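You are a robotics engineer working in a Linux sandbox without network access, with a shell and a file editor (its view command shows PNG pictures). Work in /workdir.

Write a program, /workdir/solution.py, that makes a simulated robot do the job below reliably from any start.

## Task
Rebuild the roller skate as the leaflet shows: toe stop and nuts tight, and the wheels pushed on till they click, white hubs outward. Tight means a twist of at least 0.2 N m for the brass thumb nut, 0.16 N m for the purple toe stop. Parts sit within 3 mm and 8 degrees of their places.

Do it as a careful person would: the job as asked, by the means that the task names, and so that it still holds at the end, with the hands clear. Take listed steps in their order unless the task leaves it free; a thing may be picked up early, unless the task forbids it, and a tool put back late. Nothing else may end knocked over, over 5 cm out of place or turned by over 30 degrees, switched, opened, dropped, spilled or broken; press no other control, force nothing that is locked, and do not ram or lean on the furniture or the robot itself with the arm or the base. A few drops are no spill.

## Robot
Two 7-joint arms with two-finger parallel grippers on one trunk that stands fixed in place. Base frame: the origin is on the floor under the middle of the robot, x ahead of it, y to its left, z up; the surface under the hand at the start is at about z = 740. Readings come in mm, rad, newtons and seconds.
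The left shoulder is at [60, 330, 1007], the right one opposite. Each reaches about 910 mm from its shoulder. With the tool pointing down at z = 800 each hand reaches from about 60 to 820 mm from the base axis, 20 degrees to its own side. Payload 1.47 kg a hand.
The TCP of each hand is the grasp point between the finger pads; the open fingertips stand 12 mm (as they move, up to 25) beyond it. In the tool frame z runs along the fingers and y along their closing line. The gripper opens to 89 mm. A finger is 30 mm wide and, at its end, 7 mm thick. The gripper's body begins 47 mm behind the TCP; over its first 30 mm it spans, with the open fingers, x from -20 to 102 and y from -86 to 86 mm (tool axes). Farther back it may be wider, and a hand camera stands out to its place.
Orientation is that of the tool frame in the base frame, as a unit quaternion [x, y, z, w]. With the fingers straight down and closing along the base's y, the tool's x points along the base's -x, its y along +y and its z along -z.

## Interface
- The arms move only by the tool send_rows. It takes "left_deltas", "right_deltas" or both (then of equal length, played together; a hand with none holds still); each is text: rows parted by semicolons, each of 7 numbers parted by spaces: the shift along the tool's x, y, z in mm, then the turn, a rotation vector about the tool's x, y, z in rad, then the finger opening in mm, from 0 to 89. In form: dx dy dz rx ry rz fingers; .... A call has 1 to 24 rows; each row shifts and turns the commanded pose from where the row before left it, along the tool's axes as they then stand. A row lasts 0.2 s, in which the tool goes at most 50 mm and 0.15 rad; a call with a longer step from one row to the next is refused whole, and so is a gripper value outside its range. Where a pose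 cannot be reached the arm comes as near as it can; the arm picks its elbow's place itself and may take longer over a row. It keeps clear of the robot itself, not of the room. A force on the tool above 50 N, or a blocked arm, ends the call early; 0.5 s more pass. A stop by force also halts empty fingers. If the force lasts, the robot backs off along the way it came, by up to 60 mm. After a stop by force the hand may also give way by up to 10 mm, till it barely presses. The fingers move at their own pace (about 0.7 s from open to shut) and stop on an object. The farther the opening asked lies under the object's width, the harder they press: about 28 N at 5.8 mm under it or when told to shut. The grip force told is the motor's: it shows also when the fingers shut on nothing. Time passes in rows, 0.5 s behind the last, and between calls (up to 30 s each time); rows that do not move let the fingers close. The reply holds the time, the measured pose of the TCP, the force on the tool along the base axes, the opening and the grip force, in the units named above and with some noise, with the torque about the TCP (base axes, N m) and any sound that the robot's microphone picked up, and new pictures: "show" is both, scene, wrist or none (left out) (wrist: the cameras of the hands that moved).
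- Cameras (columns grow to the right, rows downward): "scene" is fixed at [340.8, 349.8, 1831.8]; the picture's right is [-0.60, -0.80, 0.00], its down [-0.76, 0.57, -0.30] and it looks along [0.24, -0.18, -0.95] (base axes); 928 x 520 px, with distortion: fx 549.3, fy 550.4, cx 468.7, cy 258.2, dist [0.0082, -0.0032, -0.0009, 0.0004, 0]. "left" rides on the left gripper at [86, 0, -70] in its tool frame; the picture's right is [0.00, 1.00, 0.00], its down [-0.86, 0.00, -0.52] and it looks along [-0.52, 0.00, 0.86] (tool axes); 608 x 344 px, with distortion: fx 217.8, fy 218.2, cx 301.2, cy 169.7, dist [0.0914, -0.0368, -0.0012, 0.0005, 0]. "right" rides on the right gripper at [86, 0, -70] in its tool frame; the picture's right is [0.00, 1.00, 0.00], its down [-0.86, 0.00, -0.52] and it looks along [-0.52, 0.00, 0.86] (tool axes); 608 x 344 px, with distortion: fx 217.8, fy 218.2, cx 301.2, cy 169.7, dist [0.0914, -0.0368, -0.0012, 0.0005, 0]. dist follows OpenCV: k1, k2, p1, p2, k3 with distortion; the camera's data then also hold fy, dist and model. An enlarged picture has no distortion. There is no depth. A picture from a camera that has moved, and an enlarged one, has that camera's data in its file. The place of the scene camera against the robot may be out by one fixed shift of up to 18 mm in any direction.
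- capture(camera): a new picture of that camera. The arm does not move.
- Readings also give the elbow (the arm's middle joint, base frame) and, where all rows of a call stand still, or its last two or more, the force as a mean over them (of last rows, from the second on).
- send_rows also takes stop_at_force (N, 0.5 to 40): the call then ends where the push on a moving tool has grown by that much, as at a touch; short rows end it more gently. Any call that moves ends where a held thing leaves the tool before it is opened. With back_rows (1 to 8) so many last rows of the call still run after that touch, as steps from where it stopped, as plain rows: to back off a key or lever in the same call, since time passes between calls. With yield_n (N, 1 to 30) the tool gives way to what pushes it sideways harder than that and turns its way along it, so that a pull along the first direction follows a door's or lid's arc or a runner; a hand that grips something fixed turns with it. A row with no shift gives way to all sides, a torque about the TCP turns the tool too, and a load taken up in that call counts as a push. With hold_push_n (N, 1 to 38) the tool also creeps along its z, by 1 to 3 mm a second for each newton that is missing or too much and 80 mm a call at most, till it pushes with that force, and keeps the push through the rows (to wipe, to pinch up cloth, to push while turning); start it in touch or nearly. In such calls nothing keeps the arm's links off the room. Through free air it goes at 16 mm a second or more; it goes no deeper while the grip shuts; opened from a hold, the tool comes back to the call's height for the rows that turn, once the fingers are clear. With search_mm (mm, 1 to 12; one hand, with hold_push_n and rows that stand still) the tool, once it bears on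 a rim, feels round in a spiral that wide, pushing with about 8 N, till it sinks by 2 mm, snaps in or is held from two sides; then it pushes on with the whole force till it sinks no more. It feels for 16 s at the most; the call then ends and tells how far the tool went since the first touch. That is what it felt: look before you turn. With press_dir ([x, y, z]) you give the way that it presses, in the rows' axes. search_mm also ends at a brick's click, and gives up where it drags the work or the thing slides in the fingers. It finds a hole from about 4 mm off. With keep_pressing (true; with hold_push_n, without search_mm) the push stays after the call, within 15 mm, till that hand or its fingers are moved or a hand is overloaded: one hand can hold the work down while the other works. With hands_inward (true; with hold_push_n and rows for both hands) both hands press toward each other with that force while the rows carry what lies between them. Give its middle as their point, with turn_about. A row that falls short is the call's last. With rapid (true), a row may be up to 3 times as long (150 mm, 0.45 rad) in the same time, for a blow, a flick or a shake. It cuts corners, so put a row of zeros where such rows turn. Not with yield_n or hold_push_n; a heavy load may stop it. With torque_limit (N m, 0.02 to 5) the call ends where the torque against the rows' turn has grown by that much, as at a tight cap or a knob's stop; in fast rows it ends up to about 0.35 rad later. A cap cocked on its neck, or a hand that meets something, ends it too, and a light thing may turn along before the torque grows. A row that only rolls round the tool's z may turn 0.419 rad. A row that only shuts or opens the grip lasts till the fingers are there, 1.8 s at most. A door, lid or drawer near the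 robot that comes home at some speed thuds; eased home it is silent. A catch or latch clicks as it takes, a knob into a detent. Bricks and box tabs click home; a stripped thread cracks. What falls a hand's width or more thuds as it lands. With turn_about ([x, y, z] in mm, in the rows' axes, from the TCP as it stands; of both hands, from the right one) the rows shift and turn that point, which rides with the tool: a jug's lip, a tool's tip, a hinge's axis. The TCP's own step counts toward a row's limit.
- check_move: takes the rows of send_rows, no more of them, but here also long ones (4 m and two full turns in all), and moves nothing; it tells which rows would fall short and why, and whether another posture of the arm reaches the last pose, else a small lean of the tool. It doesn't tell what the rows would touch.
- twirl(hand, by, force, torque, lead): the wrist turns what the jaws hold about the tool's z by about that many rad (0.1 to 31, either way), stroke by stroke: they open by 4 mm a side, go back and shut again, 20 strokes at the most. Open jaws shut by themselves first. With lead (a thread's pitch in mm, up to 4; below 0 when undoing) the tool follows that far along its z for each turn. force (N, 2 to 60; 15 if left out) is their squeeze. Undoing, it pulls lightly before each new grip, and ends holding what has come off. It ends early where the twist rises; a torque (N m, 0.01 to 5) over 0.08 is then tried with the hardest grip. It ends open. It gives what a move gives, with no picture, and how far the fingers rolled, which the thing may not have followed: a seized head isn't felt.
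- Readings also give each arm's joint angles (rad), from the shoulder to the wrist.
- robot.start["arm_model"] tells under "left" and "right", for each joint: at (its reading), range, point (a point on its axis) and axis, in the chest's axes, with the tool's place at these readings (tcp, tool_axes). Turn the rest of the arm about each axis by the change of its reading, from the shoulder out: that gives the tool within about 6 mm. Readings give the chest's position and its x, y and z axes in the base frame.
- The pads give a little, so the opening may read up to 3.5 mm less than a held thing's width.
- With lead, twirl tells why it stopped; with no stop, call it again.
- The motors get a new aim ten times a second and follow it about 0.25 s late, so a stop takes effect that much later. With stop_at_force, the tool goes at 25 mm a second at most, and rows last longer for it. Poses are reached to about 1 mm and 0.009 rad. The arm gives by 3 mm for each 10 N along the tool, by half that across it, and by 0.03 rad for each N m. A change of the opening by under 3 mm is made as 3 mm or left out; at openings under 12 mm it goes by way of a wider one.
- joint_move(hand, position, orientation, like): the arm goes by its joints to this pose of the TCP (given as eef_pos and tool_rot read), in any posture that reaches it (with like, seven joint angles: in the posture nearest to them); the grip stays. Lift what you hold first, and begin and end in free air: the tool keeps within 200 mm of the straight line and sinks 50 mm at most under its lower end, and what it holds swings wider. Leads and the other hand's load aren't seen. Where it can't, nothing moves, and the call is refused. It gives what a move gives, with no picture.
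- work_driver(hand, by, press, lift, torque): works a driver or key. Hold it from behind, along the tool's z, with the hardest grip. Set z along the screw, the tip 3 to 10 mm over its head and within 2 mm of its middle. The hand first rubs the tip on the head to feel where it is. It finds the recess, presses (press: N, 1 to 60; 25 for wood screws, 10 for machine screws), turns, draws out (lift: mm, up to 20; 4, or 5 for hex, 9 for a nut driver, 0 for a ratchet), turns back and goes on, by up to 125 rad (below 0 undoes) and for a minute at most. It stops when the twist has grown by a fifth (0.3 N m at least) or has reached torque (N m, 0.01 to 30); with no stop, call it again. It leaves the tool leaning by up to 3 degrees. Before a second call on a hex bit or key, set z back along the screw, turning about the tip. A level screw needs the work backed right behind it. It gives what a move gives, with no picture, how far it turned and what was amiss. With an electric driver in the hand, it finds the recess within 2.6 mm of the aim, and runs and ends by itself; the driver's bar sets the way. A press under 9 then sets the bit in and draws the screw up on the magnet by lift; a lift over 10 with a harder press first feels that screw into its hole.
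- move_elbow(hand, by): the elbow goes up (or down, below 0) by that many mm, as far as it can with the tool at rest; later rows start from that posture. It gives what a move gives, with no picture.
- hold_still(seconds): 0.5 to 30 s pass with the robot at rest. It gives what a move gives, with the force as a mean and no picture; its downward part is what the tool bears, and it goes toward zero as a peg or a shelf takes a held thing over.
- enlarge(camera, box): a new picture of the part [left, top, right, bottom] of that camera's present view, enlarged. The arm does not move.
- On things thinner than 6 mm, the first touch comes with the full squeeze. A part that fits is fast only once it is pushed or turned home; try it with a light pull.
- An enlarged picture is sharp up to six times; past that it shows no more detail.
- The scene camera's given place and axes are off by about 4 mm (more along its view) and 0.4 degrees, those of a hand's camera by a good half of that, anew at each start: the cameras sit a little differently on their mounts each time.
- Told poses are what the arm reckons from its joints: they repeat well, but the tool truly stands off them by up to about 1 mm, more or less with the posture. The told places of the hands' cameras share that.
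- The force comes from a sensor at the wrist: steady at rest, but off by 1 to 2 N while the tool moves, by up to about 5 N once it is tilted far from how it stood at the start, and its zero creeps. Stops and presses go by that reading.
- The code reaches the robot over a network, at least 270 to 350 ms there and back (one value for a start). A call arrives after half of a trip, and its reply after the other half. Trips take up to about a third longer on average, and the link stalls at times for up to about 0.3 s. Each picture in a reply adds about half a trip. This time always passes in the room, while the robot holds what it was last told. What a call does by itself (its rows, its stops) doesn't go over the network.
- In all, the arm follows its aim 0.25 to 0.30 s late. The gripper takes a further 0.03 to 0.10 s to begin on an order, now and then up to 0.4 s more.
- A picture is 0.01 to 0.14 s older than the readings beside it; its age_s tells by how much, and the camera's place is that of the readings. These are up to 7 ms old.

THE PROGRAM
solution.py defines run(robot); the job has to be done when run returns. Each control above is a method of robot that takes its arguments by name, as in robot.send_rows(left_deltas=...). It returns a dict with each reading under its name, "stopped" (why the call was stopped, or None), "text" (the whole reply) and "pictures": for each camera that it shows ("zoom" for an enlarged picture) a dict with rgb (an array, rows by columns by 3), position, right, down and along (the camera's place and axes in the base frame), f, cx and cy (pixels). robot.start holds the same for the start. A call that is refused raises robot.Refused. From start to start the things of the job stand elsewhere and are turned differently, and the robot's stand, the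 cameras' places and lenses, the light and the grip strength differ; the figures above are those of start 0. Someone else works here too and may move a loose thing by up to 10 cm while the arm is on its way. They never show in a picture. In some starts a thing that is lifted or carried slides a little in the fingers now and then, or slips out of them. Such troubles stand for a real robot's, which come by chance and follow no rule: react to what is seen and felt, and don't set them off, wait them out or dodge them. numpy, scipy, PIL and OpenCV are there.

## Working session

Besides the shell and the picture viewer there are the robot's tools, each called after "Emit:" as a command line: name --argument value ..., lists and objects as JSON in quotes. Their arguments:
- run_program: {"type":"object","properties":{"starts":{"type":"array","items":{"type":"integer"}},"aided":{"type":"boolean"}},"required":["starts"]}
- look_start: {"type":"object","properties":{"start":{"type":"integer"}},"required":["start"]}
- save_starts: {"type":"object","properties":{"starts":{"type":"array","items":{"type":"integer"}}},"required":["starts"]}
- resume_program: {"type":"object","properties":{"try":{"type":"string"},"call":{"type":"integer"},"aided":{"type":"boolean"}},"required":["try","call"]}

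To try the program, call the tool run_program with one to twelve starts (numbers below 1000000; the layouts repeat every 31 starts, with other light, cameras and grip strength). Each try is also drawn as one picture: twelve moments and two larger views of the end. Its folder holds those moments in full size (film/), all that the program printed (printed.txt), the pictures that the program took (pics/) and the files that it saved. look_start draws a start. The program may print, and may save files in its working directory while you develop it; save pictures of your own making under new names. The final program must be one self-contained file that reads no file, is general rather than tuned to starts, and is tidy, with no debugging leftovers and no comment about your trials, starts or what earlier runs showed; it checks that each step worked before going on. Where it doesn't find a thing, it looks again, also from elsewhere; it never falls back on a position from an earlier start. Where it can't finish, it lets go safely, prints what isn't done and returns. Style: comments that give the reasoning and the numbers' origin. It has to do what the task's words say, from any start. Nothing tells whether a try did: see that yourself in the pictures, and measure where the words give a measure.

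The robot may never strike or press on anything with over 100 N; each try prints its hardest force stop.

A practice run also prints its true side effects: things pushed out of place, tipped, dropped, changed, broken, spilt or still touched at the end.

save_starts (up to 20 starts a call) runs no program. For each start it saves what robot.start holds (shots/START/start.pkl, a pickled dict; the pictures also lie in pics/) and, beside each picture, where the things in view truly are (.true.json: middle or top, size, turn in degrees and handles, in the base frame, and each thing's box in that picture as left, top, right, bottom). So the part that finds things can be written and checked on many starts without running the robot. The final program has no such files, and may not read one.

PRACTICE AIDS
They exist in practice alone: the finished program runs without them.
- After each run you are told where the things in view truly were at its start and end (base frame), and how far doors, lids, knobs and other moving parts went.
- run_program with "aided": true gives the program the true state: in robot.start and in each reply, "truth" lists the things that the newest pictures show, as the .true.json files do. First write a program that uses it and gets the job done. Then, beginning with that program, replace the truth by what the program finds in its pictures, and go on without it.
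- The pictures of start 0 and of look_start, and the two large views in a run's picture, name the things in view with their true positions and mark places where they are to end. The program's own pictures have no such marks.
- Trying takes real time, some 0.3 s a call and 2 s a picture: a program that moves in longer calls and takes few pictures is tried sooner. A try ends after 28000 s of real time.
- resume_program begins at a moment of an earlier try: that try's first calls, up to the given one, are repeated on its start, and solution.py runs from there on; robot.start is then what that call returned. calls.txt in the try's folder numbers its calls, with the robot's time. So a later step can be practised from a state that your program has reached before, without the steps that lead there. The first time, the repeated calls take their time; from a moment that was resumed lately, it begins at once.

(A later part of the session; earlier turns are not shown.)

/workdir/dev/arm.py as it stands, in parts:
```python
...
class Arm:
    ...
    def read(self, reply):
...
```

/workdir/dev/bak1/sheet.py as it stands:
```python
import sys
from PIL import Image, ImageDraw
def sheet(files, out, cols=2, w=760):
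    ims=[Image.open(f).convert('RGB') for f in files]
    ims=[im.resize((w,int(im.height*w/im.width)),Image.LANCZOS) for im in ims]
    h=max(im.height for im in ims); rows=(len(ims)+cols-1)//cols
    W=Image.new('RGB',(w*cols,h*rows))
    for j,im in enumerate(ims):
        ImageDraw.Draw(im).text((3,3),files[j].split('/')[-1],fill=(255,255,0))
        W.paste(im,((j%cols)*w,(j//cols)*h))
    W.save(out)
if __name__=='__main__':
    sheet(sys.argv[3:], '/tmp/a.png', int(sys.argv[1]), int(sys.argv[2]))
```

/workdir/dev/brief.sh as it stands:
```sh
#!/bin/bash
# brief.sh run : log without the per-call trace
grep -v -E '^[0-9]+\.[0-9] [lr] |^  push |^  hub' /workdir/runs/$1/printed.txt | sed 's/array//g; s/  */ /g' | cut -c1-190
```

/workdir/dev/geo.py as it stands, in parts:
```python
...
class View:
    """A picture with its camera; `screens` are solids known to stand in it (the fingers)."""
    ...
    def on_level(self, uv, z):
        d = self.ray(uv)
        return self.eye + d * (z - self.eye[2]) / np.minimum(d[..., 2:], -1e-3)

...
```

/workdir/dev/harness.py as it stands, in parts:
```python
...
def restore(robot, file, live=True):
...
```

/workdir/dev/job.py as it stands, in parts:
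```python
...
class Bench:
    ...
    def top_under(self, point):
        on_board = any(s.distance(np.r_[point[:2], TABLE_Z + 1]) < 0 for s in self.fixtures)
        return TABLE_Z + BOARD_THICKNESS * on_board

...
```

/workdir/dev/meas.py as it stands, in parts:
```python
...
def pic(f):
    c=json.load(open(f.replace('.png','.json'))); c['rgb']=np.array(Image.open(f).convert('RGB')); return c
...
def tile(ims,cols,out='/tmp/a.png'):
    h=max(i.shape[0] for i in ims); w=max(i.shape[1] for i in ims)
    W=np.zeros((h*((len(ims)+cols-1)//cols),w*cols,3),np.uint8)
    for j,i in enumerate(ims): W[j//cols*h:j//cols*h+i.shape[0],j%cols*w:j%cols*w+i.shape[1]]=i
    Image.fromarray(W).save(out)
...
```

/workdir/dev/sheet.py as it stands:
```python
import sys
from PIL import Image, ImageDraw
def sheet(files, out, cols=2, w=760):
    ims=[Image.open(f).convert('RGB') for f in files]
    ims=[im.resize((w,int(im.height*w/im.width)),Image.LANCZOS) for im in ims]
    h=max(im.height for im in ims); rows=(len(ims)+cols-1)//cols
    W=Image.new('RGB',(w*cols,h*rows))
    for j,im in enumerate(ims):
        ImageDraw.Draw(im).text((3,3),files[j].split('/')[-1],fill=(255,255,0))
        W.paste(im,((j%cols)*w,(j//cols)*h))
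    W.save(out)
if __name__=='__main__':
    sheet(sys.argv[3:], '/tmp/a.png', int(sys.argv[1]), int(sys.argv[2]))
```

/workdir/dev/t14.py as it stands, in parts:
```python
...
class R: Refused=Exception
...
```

Emit:
resume_program --try "022_start4" --call 144

```text
start 4: the program ran to its end; ended at 441 s after 40 calls; force stops 0; side effects: none; picture: runs/023_start4/film.png
truly, at the start (base frame, mm): steel washer middle [710.0, 253.0, 760.0], turned -77.0 degrees; orange cushion middle [698.0, 307.0, 756.0], turned -77.0 degrees; blue cushion middle [686.0, 360.0, 755.0], turned -77.0 degrees; steel washer middle [674.0, 414.0, 760.0], turned -77.0 degrees; skate truck middle [569.0, 404.0, 773.0], turned 13.0 degrees; steel washer middle [694.0, -95.0, 760.0], turned -92.0 degrees; orange cushion middle [692.0, -150.0, 756.0], turned -92.0 degrees; blue cushion middle [691.0, -205.0, 755.0], turned -92.0 degrees; steel washer middle [690.0, -260.0, 760.0], turned -92.0 degrees; skate truck middle [585.0, -270.0, 773.0], turned -2.0 degrees; pink wheel middle [609.0, 227.0, 780.0], turned -55.0 degrees; pink wheel middle [594.0, 293.0, 780.0], turned -55.0 degrees; brass thumb nut middle [661.0, 471.0, 755.0], turned -77.0 degrees; pink wheel middle [589.0, -89.0, 780.0], turned -114.0 degrees; pink wheel middle [587.0, -157.0, 780.0], turned -114.0 degrees; brass thumb nut middle [688.0, -318.0, 755.0], turned -92.0 degrees
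truly, at the end (base frame, mm): steel washer middle [676.0, 111.0, 912.0], turned -92.0 degrees; orange cushion middle [760.0, 109.0, 921.0], turned -84.0 degrees; blue cushion middle [686.0, 360.0, 755.0], turned -77.0 degrees; steel washer middle [760.0, 111.0, 912.0], turned -98.0 degrees; skate truck middle [772.0, 110.0, 926.0], turned 1.0 degrees; steel washer middle [694.0, -95.0, 760.0], turned -92.0 degrees; orange cushion middle [676.0, 111.0, 921.0], turned -77.0 degrees; blue cushion middle [691.0, -205.0, 755.0], turned -92.0 degrees; steel washer middle [690.0, -260.0, 760.0], turned -92.0 degrees; skate truck middle [663.0, 110.0, 926.0], turned 180.0 degrees; pink wheel middle [609.0, 227.0, 780.0], turned -68.0 degrees; pink wheel middle [594.0, 293.0, 780.0], turned -83.0 degrees; brass thumb nut middle [661.0, 471.0, 755.0], turned -77.0 degrees; pink wheel middle [589.0, -89.0, 780.0], turned -129.0 degrees; pink wheel middle [587.0, -157.0, 780.0], turned -116.0 degrees; brass thumb nut middle [688.0, -318.0, 755.0], turned -92.0 degrees
 0.3 1.0 -1.6
400.0 l swing<park<use p[ 434.6  518.2 1109.9] F[ 0.2 -0.3 -0.1] M[-0.01  0.04  0.04] g24.8 q-0.5 -0.6 -0.0 2.3 -0.0 0.9 0.0
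403.9 r swing<take<attempt p[ 602.3 -221.1 1044.4] F[ 0.3  0.  -0.1] M[ 0.01  0.05 -0.02] g35.6 q0.4 0.5 -0.1 1.1 -0.2 1.8 1.8
406.2 r move<take<attempt p[ 602.8 -221.3  849.3] F[ 0.1  0.3 -0.3] M[-0.03  0.03 -0.01] g35.6 q0.4 0.6 -0.1 1.5 -0.2 1.3 2.0
  pick truck 0.77 (array([ 573.63, -268.77,  778.01]), array([ 1.03, -2.34, -0.03]), array([-0.  , -0.  , -0.05]))
410.1 r move<take<attempt p[ 599.7 -230.7  798.3] F[0.  0.3 0.1] M[-0.03 -0.01  0.  ] g35.6 q0.4 0.7 -0.1 1.6 -0.2 1.2 2.0
411.4 r fingers<take<attempt p[ 599.9 -230.7  798.5] F[0.4 0.2 0. ] M[-0.03  0.01  0.  ] g13.5 q0.4 0.7 -0.1 1.6 -0.2 1.2 2.0
417.1 r move<carry<slide_on p[ 631.9  -57.3 1032.2] F[ 0.3  0.1 -1.4] M[-0.02  0.05  0.01] g13.5 q0.3 0.5 0.3 1.3 -0.1 1.3 0.1
420.6 r move<carry<slide_on p[650.3  51.2 994.9] F[ 0.1  0.1 -1.2] M[-0.05 -0.01  0.  ] g13.5 q0.1 0.6 0.6 1.3 -0.1 1.0 -1.0
  held 0.7 [-0.15 -0.09 -0.02] [-0.04 -0.06 -0.15] slid 0.72 [-0.02 -0.05 -0.44] [-0.5  -0.98 -0.15]
  host 0.68 [-0.37  0.37  0.66] pin 0.58 [-0.13 -0.14 -0.  ]
423.7 r move<slide_on<attempt p[649.4  71.9 987.1] F[ 0.2  0.  -0.9] M[-0.05  0.01  0.02] g13.5 q0.2 0.7 0.6 1.2 -0.2 1.0 -1.0
427.9 r press<slide_on<attempt p[650.3  72.4 950.4] F[-0.2 -0.2  4.5] M[ 0.19 -0.13  0.  ] g13.5 q0.2 0.7 0.6 1.3 -0.2 0.9 -1.0
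429.0 r move<ease<press p[649.8  72.2 950.6] F[0.5 0.2 3.2] M[ 0.19 -0.01 -0.01] g13.5 q0.2 0.7 0.6 1.3 -0.2 0.9 -1.0
430.0 r move<ease<press p[649.9  72.1 950.6] F[-0.4 -0.3  2. ] M[ 0.05 -0.02  0.02] g13.5 q0.2 0.7 0.6 1.3 -0.2 0.9 -1.0
431.1 r move<ease<press p[649.8  72.  950.6] F[0.1 0.1 1. ] M[ 0.02 -0.04  0.  ] g13.5 q0.2 0.7 0.6 1.3 -0.2 0.9 -1.0
  pressed 0.52 [-0.55  0.59  0.21]
432.4 r fingers<release<let_go p[649.9  72.  950.6] F[0.1 0.1 0. ] M[-0.02  0.01  0.01] g24.8 q0.2 0.7 0.6 1.3 -0.2 0.9 -1.0
433.7 r move<release<let_go p[645.5  64.9 968.3] F[ 0.3  0.1 -0.3] M[0.   0.01 0.01] g24.8 q0.1 0.7 0.6 1.3 -0.2 0.9 -1.0
435.2 r move<let_go<attempt p[646.   65.3 999.1] F[ 0.3 -0.2 -0.6] M[0.04 0.02 0.04] g24.8 q0.2 0.6 0.6 1.3 -0.1 1.0 -1.0
  seated 0.65 [-0.16  0.13  0.54] [ 0.23 -0.37 -0.09]
CHECKPOINT 182
437.4 r move<rise<use p[ 623.6   50.2 1044.4] F[ 0.  -0.1  0.3] M[ 0.   -0.03  0.02] g24.8 q0.1 0.5 0.6 1.3 -0.1 1.0 -1.0
440.5 r swing<park<use p[ 472.8 -410.6 1110. ] F[ 0.   0.1 -0.1] M[-0.02 -0.01  0.01] g24.8 q-0.2 -0.6 0.0 2.3 0.0 0.9 0.0
```

Emit:
resume_program --try "022_start2" --call 156

```text
start 2: the program ran to its end; ended at 615 s after 64 calls; force stops 0; side effects: none; picture: runs/024_start2/film.png
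truly, at the start (base frame, mm): steel washer middle [730.0, 364.0, 760.0], turned -86.0 degrees; orange cushion middle [727.0, 419.0, 756.0], turned -86.0 degrees; blue cushion middle [723.0, 474.0, 755.0], turned -86.0 degrees; steel washer middle [720.0, 529.0, 760.0], turned -86.0 degrees; skate truck middle [615.0, 535.0, 773.0], turned 4.0 degrees; steel washer middle [752.0, -137.0, 760.0], turned -79.0 degrees; orange cushion middle [762.0, -191.0, 756.0], turned -79.0 degrees; blue cushion middle [773.0, -245.0, 755.0], turned -79.0 degrees; steel washer middle [783.0, -299.0, 760.0], turned -79.0 degrees; skate truck middle [684.0, -331.0, 773.0], turned 11.0 degrees; pink wheel middle [625.0, 354.0, 780.0], turned -64.0 degrees; pink wheel middle [621.0, 422.0, 780.0], turned -64.0 degrees; brass thumb nut middle [716.0, 587.0, 755.0], turned -86.0 degrees; pink wheel middle [648.0, -154.0, 780.0], turned -102.0 degrees; pink wheel middle [661.0, -220.0, 780.0], turned -102.0 degrees; brass thumb nut middle [794.0, -356.0, 755.0], turned -79.0 degrees
truly, at the end (base frame, mm): steel washer middle [730.0, 364.0, 760.0], turned -86.0 degrees; orange cushion middle [759.0, 110.0, 921.0], turned -129.0 degrees; blue cushion middle [723.0, 474.0, 755.0], turned -86.0 degrees; steel washer middle [759.0, 110.0, 912.0], turned -121.0 degrees; skate truck middle [772.0, 110.0, 926.0], turned 0.0 degrees; steel washer middle [752.0, -137.0, 760.0], turned -79.0 degrees; orange cushion middle [675.0, 110.0, 921.0], turned -60.0 degrees; blue cushion middle [773.0, -245.0, 755.0], turned -79.0 degrees; steel washer middle [675.0, 109.0, 913.0], turned -34.0 degrees; skate truck middle [753.0, -298.0, 771.0], turned -170.0 degrees; pink wheel middle [625.0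, 354.0, 780.0], turned -82.0 degrees; pink wheel middle [621.0, 422.0, 780.0], turned -85.0 degrees; brass thumb nut middle [716.0, 587.0, 755.0], turned -86.0 degrees; pink wheel middle [648.0, -154.0, 780.0], turned 170.0 degrees; pink wheel middle [661.0, -220.0, 780.0], turned 165.0 degrees; brass thumb nut middle [794.0, -356.0, 755.0], turned -79.0 degrees
] g88.8 q0.1 -0.0 0.1 2.0 -0.1 0.7 0.3
  two looks 0.23 [ 813.34 -258.13  791.01] [-0.99 -0.13 -0.08] free 0.26 [ 811.33 -260.92  795.16] [-0.98 -0.12 -0.16]
485.9 r swing<overlook<pick_out p[ 696.6 -172.6 1045.7] F[0.8 0.7 0.6] M[-0.09  0.13 -0.01] g88.8 q0.2 0.3 0.0 1.6 -0.0 0.8 0.0
  stray truck [ 747.48 -160.09  750.  ] 0.47 (array([ 807.68, -227.98,  790.76]), array([-0.97, -0.2 , -0.12]))
502.1 r move<pick_out<hunt p[ 612.  -266.7 1045.3] F[0.7 0.2 0.7] M[-0.04  0.14  0.  ] g88.8 q0.1 -0.1 -0.0 2.0 0.1 0.7 -0.2
  two looks 0.29 [ 789.99 -225.64  790.96] [ 0.97  0.23 -0.01] free 0.3 [ 786.07 -221.14  813.69] [ 0.97  0.24 -0.03]
509.5 r swing<overlook<pick_out p[ 502.7 -339.1 1045.9] F[0.7 0.1 0.6] M[-0.01  0.13  0.  ] g88.8 q-0.0 -0.4 -0.0 2.4 0.0 0.7 0.0
  stray truck [ 547.71 -340.34  750.  ] 0.38 (array([ 461.29, -247.73,  791.09]), array([-1.  , -0.01,  0.  ]))
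525.5 r move<pick_out<hunt p[ 261.9 -272.3 1046. ] F[0.9 0.3 0.6] M[-0.03  0.17 -0.01] g88.8 q0.1 -1.5 0.2 2.8 0.1 1.3 0.2
  two looks 0.3 [ 421.   -246.49  748.93] [ 0.36  0.08 -0.93] free 0.3 [ 421.02 -246.4   750.18] [ 0.33  0.08 -0.94]
533.9 r swing<overlook<pick_out p[ 504.7 -174.9 1045.9] F[0.6 0.5 0.6] M[-0.07  0.12 -0.01] g88.8 q0.3 -0.3 0.0 2.3 0.0 0.7 -0.0
  stray truck [ 547.48 -160.34  750.  ] 0.32 (array([445.07, -98.79, 790.83]), array([ 1.  , -0.07,  0.02]))
551.7 r move<pick_out<hunt p[ 262.  -141.  1045.5] F[1.  0.3 0.6] M[-0.04  0.17  0.02] g88.8 q0.5 -1.1 0.3 2.7 0.1 1.1 0.3
  two looks 0.27 [444.86 -92.49 781.56] [ 1.   -0.01 -0.04] free 0.27 [446.28 -92.4  786.15] [ 1.    0.   -0.06]
559.4 r swing<park<use p[ 471.3 -410.5 1109.7] F[0.9 0.2 0.5] M[-0.03  0.16 -0.02] g88.8 q-0.2 -0.6 -0.0 2.3 -0.0 0.9 0.0
562.3 l swing<overlook<pick_out p[ 654.    62.2 1045.6] F[0.  0.2 0.2] M[-0.05  0.02 -0.01] g24.4 q0.4 0.3 0.0 1.7 -0.0 0.8 0.0
564.8 l fingers<overlook<pick_out p[ 654.3   60.7 1045.9] F[0.  0.2 0.1] M[-0.06  0.01 -0.02] g88.4 q0.4 0.3 0.0 1.6 -0.0 0.8 0.0
  stray truck [747.26  19.91 750.  ] 0.43 (array([759.81,  60.68, 790.91]), array([0.11, 0.99, 0.02]))
582.2 l move<pick_out<hunt p[ 667.4  228.  1045.7] F[-0.3  0.4  0.5] M[-0.08  0.   -0.02] g88.4 q0.2 0.2 -0.1 1.8 0.2 0.8 -0.4
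  two looks 0.93 [766.15  65.29 781.  ] [-0.    1.    0.05] free 0.91 [761.07  63.67 811.06] [-0.    1.    0.05]
DEFEAT a truck lies where the fingers cannot get at it
614.7 l swing<park<use p[ 435.3  517.6 1110. ] F[-0.2  0.6  0.1] M[-0.12  0.   -0.05] g88.4 q-0.4 -0.6 -0.0 2.3 -0.0 0.9 0.0
```

```bash
cd /workdir/dev; ./brief.sh 024_start2; grep -E "^4[0-7][0-9]\.[0-9] r " ../runs/024_start2/printed.txt | cut -c1-260 | head -24; ls ../runs/024_start2/*.jpg
```

```text
resuming (np.float64(0.5058210749419365), '/workdir/runs/022_start2/ck156.pkl')
CHECKPOINT 158
== rear truck: left cost 2.23 from [601.55 533.61 777.98] z [ 0.35 -0.15 -0.93] -> [ 0.34 -0.17 -0.93] arc 0
 pick truck 0.74 (([601.49, 534.35, 778.42]), ([-0.06, 0.74, 0.43]), ([-0. , -0. , -0.05]))
 held 0.67 [ 0.61 -1.29 -0.25] [-0.04 -0.03 0.19] slid 0.69 [ 0.24 -1.53 0.57] [0.11 0.63 0.4 ]
 host 0.85 [ 0.58 -0.42 -0.16] pin 0.73 [-0.06 0.09 0. ]
 pressed -0.38 [ 0.48 0.11 -0.38]
 seated 0.68 [-0.82 0.43 1.02] [ 0.14 0.08 -0.13]
CHECKPOINT 177
== front truck: right cost 3.87 from [ 671.48 -333.29 778.16] z [ 0.09 -0.49 -0.87] -> [ 0. 0.5 -0.87] arc 0
 pick truck 0.81 (([ 671.22, -334.92, 778.6 ]), ([-0.25, -1.63, 0.44]), ([-0. , -0. , 0.13]))
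front truck: the truck slipped out of the fingers; trying again
 stray truck [ 687. -291.3 750. ] 0.32 (([ 808.44, -262.85, 790.24]), ([-0.97, -0.2 , -0.13]))
 two looks 0.25 [ 825.56 -268.14 776.99] [-0.01 -0.09 1. ] free 0.29 [ 829.31 -267.39 772.17] [-0.05 -0.44 0.9 ]
 stray truck [ 747.71 -340.09 750. ] 0.43 (([ 811.5 , -255.98, 789.85]), ([-0.96, -0.2 , -0.19]))
 two looks 0.23 [ 813.34 -258.13 791.01] [-0.99 -0.13 -0.08] free 0.26 [ 811.33 -260.92 795.16] [-0.98 -0.12 -0.16]
 stray truck [ 747.48 -160.09 750. ] 0.47 (([ 807.68, -227.98, 790.76]), ([-0.97, -0.2 , -0.12]))
 two looks 0.29 [ 789.99 -225.64 790.96] [ 0.97 0.23 -0.01] free 0.3 [ 786.07 -221.14 813.69] [ 0.97 0.24 -0.03]
 stray truck [ 547.71 -340.34 750. ] 0.38 (([ 461.29, -247.73, 791.09]), ([-1. , -0.01, 0. ]))
 two looks 0.3 [ 421. -246.49 748.93] [ 0.36 0.08 -0.93] free 0.3 [ 421.02 -246.4 750.18] [ 0.33 0.08 -0.94]
 stray truck [ 547.48 -160.34 750. ] 0.32 (([445.07, -98.79, 790.83]), ([ 1. , -0.07, 0.02]))
 two looks 0.27 [444.86 -92.49 781.56] [ 1. -0.01 -0.04] free 0.27 [446.28 -92.4 786.15] [ 1. 0. -0.06]
 stray truck [747.26 19.91 750. ] 0.43 (([759.81, 60.68, 790.91]), ([0.11, 0.99, 0.02]))
 two looks 0.93 [766.15 65.29 781. ] [-0. 1. 0.05] free 0.91 [761.07 63.67 811.06] [-0. 1. 0.05]
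DEFEAT a truck lies where the fingers cannot get at it
429.4 r swing<take<attempt p[ 685.8 -279.1 1046.2] F[0.7 0.  0.2] M[ 0.04  0.1  -0.04] g34.8 q0.4 0.6 -0.2 1.1 -0.4 1.5 1.7
431.7 r move<take<attempt p[ 685.8 -278.7  847. ] F[0.8 0.3 0.5] M[ 0.    0.12 -0.07] g34.8 q0.4 0.7 -0.2 1.5 -0.4 1.0 1.9
435.6 r move<take<attempt p[ 687.2 -290.7  797.8] F[0.6 0.2 0.4] M[ 0.    0.1  -0.04] g34.8 q0.4 0.8 -0.2 1.5 -0.5 0.9 1.9
437.1 r fingers<take<attempt p[ 687.2 -290.5  798. ] F[0.7 0.3 0.4] M[ 0.02  0.1  -0.05] g14.0 q0.4 0.8 -0.2 1.5 -0.5 0.9 1.9
439.0 r move<carry<slide_on p[ 687.  -291.3  921.7] F[ 0.7  0.4 -0.1] M[-0.06  0.1  -0.05] g0.0 q0.4 0.6 -0.2 1.4 -0.4 1.2 1.8 stopped in row 6 (right hand): the held thing left the tool; the commanded pose is now the measured one
440.7 r move<rise<use p[ 659.6 -293.1 1044.4] F[0.7 0.3 0. ] M[-0.02  0.11 -0.06] g0.0 q0.4 0.4 -0.2 1.3 -0.4 1.4 1.7
443.7 r swing<overlook<pick_out p[ 642.1 -294.4 1045.8] F[0.6 0.4 0.1] M[-0.04  0.1  -0.01] g0.0 q0.1 0.0 -0.1 1.9 0.0 0.7 -0.0
445.3 r fingers<overlook<pick_out p[ 642.4 -293.4 1045.7] F[0.5 0.5 0.4] M[-0.07  0.1  -0.03] g88.8 q0.1 0.0 -0.1 1.9 0.0 0.7 -0.0
458.1 r move<pick_out<hunt p[ 609.7 -266.9 1045.5] F[0.9 0.4 0.5] M[-0.04  0.17 -0.01] g88.8 q0.2 -0.1 -0.0 2.1 -0.0 0.7 0.1
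464.7 r swing<overlook<pick_out p[ 702.4 -338.8 1046. ] F[0.7 0.1 0.4] M[-0.01  0.12  0.  ] g88.8 q-0.0 0.2 -0.0 1.7 0.0 0.8 0.0
479.6 r move<pick_out<hunt p[ 617.  -231.4 1045.6] F[0.8 0.3 0.5] M[-0.03  0.13 -0.02] g88.8 q0.1 -0.0 0.1 2.0 -0.1 0.7 0.3
../runs/024_start2/f001_pick_truck.jpg
../runs/024_start2/f002_sight_rear_truck.jpg
../runs/024_start2/f003_seated_rear_truck.jpg
../runs/024_start2/f004_pick_truck.jpg
../runs/024_start2/f005_stray_truck.jpg
../runs/024_start2/f006_stray2_truck.jpg
../runs/024_start2/f007_stray2_truck.jpg
../runs/024_start2/f008_stray_truck.jpg
../runs/024_start2/f009_stray2_truck.jpg
../runs/024_start2/f010_stray2_truck.jpg
../runs/024_start2/f011_stray_truck.jpg
../runs/024_start2/f012_stray2_truck.jpg
../runs/024_start2/f013_stray2_truck.jpg
../runs/024_start2/f014_stray_truck.jpg
../runs/024_start2/f015_stray2_truck.jpg
../runs/024_start2/f016_stray2_truck.jpg
../runs/024_start2/f017_stray_truck.jpg
../runs/024_start2/f018_stray2_truck.jpg
../runs/024_start2/f019_stray2_truck.jpg
../runs/024_start2/f020_stray_truck.jpg
../runs/024_start2/f021_stray2_truck.jpg
../runs/024_start2/f022_stray2_truck.jpg
```

View /workdir/runs/024_start2/film.png

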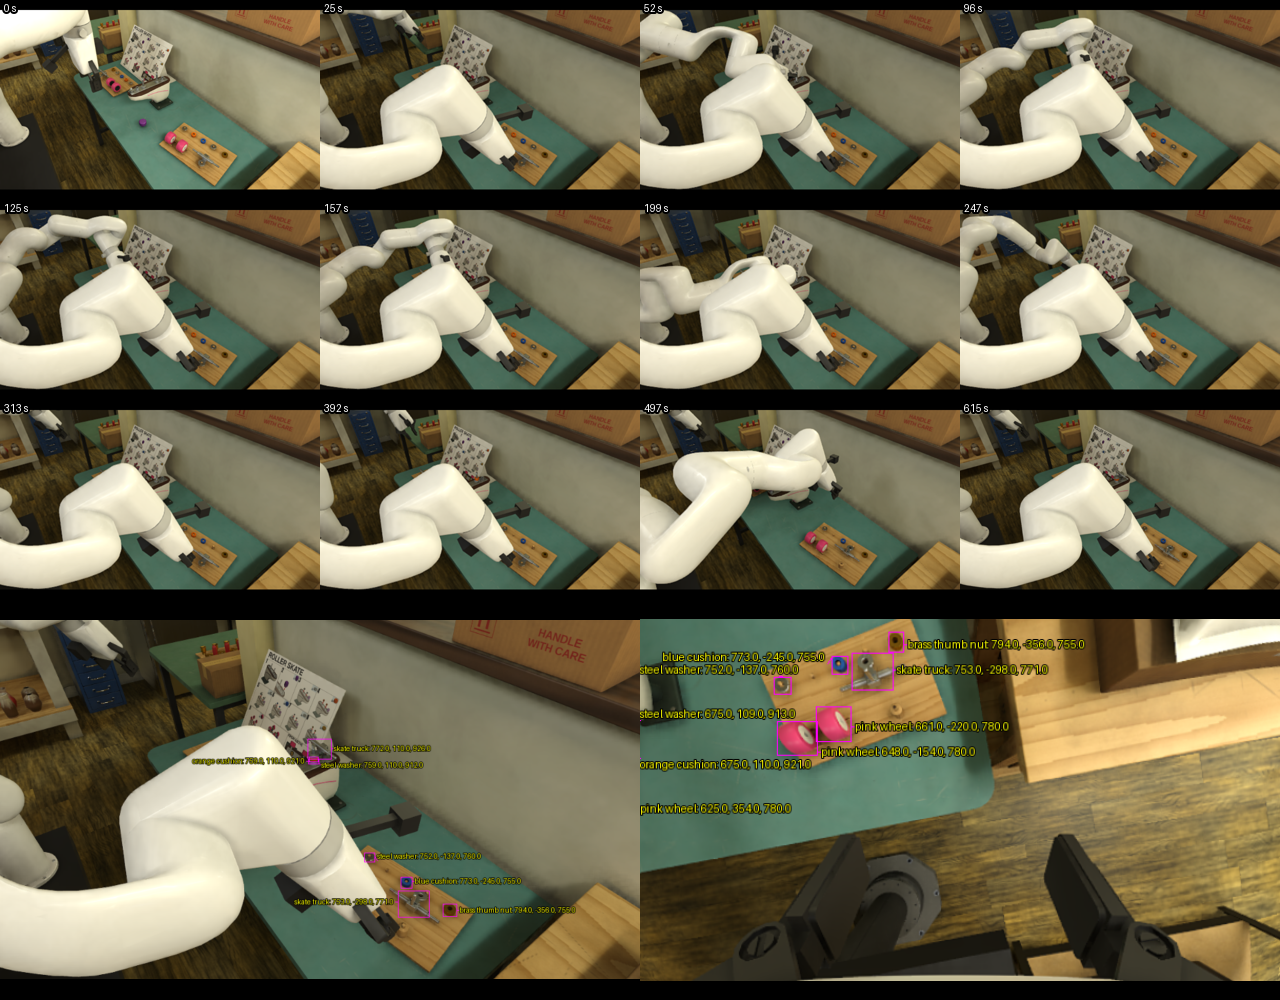

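```bash
cd /workdir; python3 dev/sheet.py 2 860 runs/024_start2/f005* runs/024_start2/f008* runs/024_start2/f011* runs/024_start2/f020* runs/024_start2/f021* runs/024_start2/f022*
```

```text
(no output)
```

View /tmp/a.png

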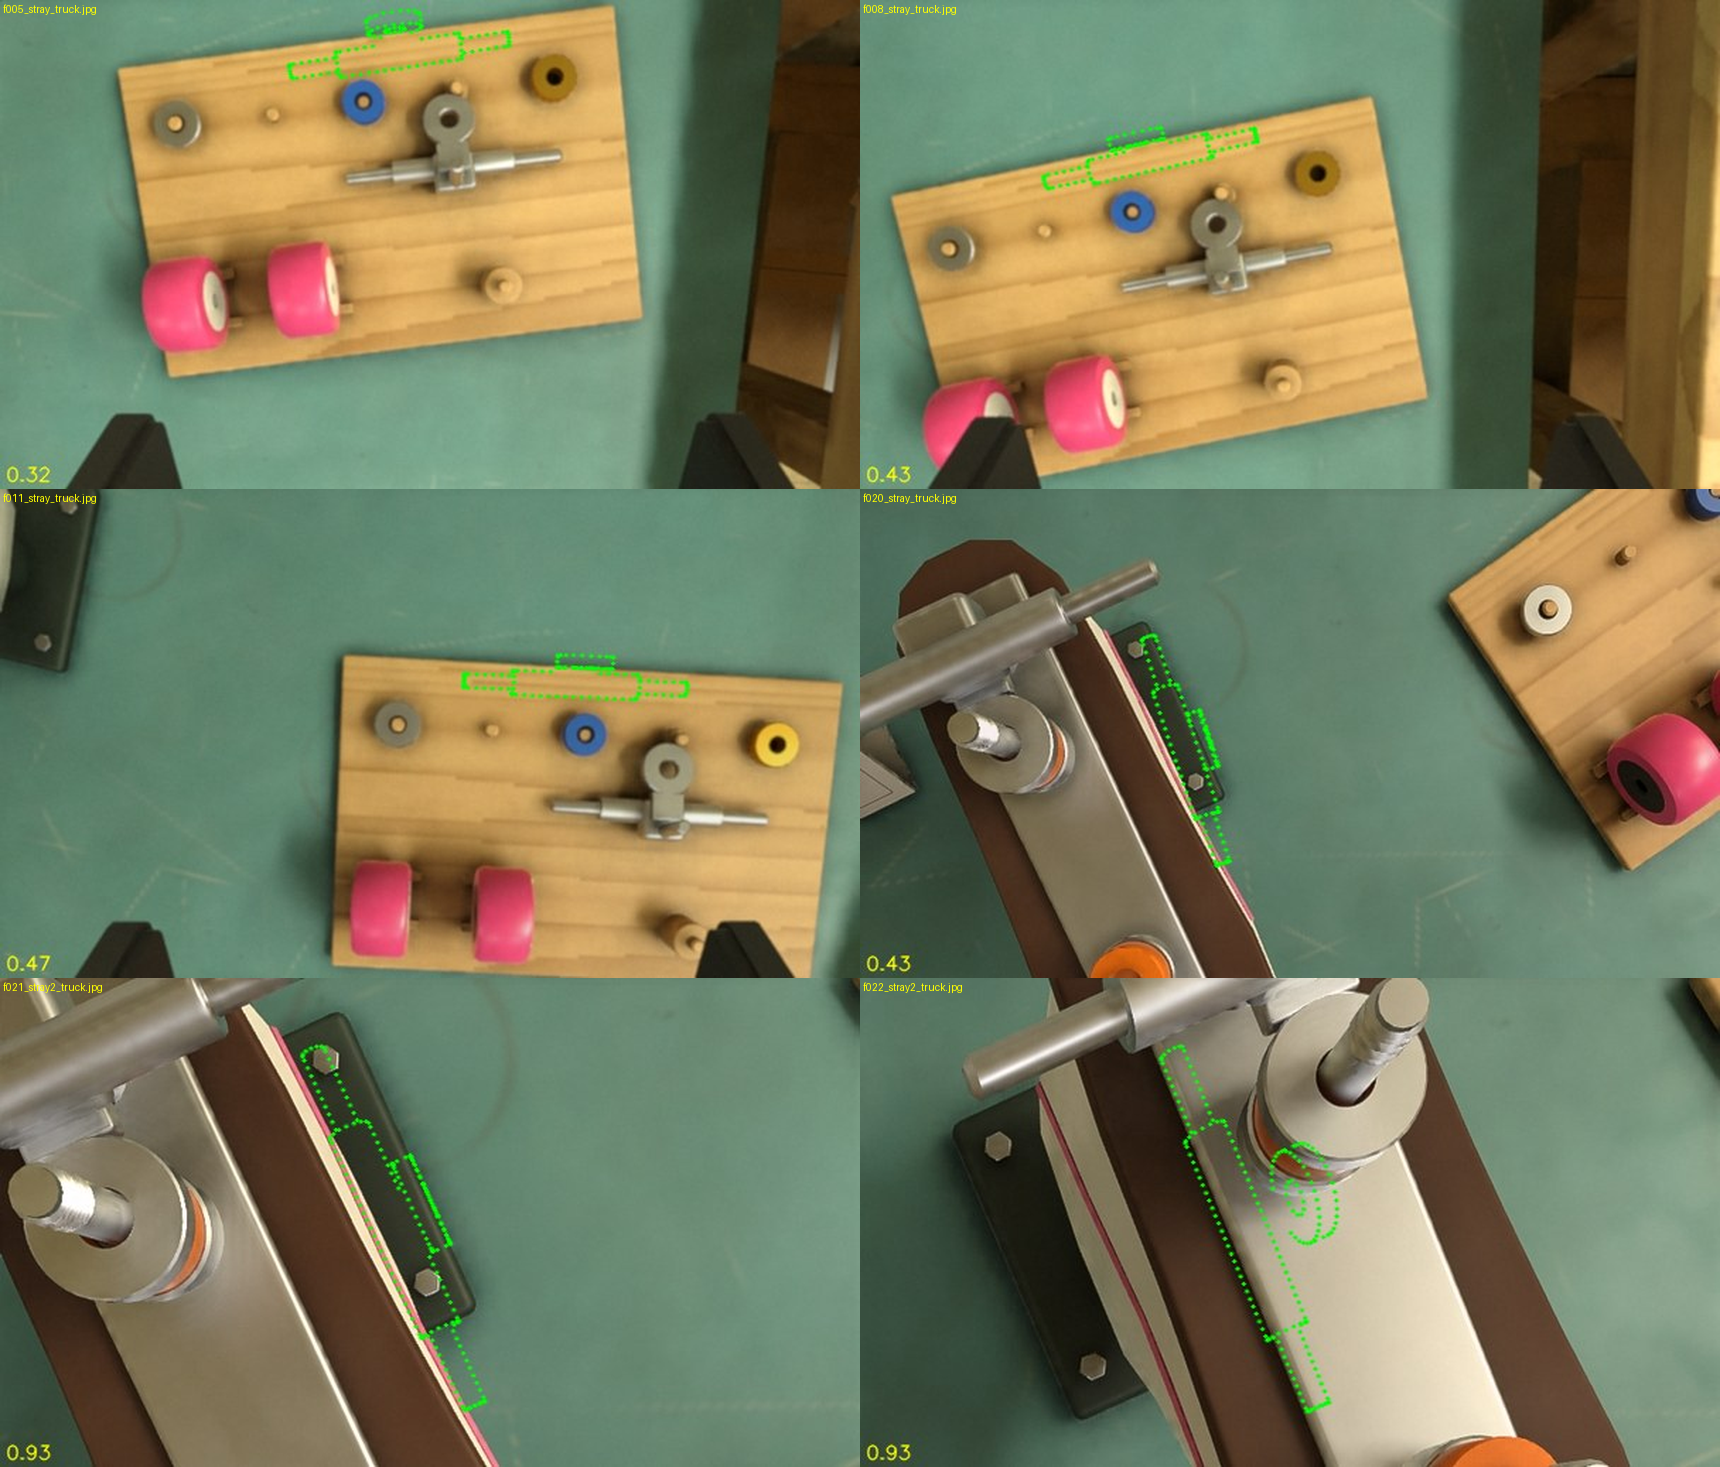

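```bash
cd /workdir/dev; grep -h "held thing" ../runs/02[1-4]*/printed.txt | cut -c1-75; cat > t21.py <<'E'
exec(open('/workdir/dev/t14.py').read().split("def views")[0])
def zooms(run):
    ns=[int(l.split()[0]) for l in open(f'/workdir/runs/{run}/calls.txt') if l.split()[-1]=='enlarge']
    return sorted(glob.glob(f'/workdir/runs/{run}/pics/*_zoom.png'))
def tints(rgb):
    light=np.log(np.asarray(rgb,np.float32)+12)
    return light[...,[0,2]]-light[...,[1]]
ims=[]
for run,k in (('022_start1',4),('022_start1',5),('022_start2',4),('022_start3',5),('022_start4',4),('022_start4',5)):
    ck=sorted(glob.glob(f'/workdir/runs/{run}/ck2?.pkl'))[0]; job=restore(R(),ck,live=False)
    v=View(pic(zooms(run)[k]))
    uv=np.stack(np.meshgrid(np.arange(10,608,20),np.arange(10,344,20)),-1).reshape(-1,2)
    pts=v.on_level(uv,745); tops=np.array([job.top_under(p) for p in pts])
    t=tints(cv2.GaussianBlur(v.rgb,(0,0),1)); s=t[uv[:,1],uv[:,0]]
    bg=[np.median(s[tops==z],0) for z in np.unique(tops)]
    d=np.min([np.linalg.norm(t-b,axis=2) for b in bg],0); print(run,bg)
    m=cv2.morphologyEx((d>0.22).astype(np.uint8),cv2.MORPH_OPEN,np.ones((4,4)))
    ims+= [v.rgb, np.dstack([np.clip(d*400,0,255).astype(np.uint8)]*3), v.rgb*m[...,None]+(1-m[...,None])*np.uint8([0,60,0])]
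tile([cv2.resize(i,(560,317)) for i in ims],3)
E
python3 t21.py
```

```text
434.5 r move<carry<slide_on p[ 687.3 -291.6  911.8] F[ 0.7  0.1 -0.1] M[-0.
398.5 l move<carry<slide_on p[588.4 379.2 975.8] F[ 0.1 -0.3  1. ] M[0.02 0
434.2 l move<carry<slide_on p[ 588.6  319.8 1015.1] F[ 0.  -0.7 -0.4] M[0.0
439.0 r move<carry<slide_on p[ 687.  -291.3  921.7] F[ 0.7  0.4 -0.1] M[-0.
022_start1 [array([-0.27, -0.19], dtype=float32), array([ 0.24, -0.54], dtype=float32)]
022_start1 [array([-0.33, -0.13], dtype=float32), array([ 0.17, -0.48], dtype=float32)]
022_start2 [array([-0.23, -0.17], dtype=float32), array([ 0.27, -0.52], dtype=float32)]
022_start3 [array([-0.25, -0.2 ], dtype=float32), array([ 0.27, -0.53], dtype=float32)]
022_start4 [array([-0.3 , -0.18], dtype=float32), array([ 0.22, -0.56], dtype=float32)]
022_start4 [array([-0.31, -0.16], dtype=float32), array([ 0.22, -0.52], dtype=float32)]
```

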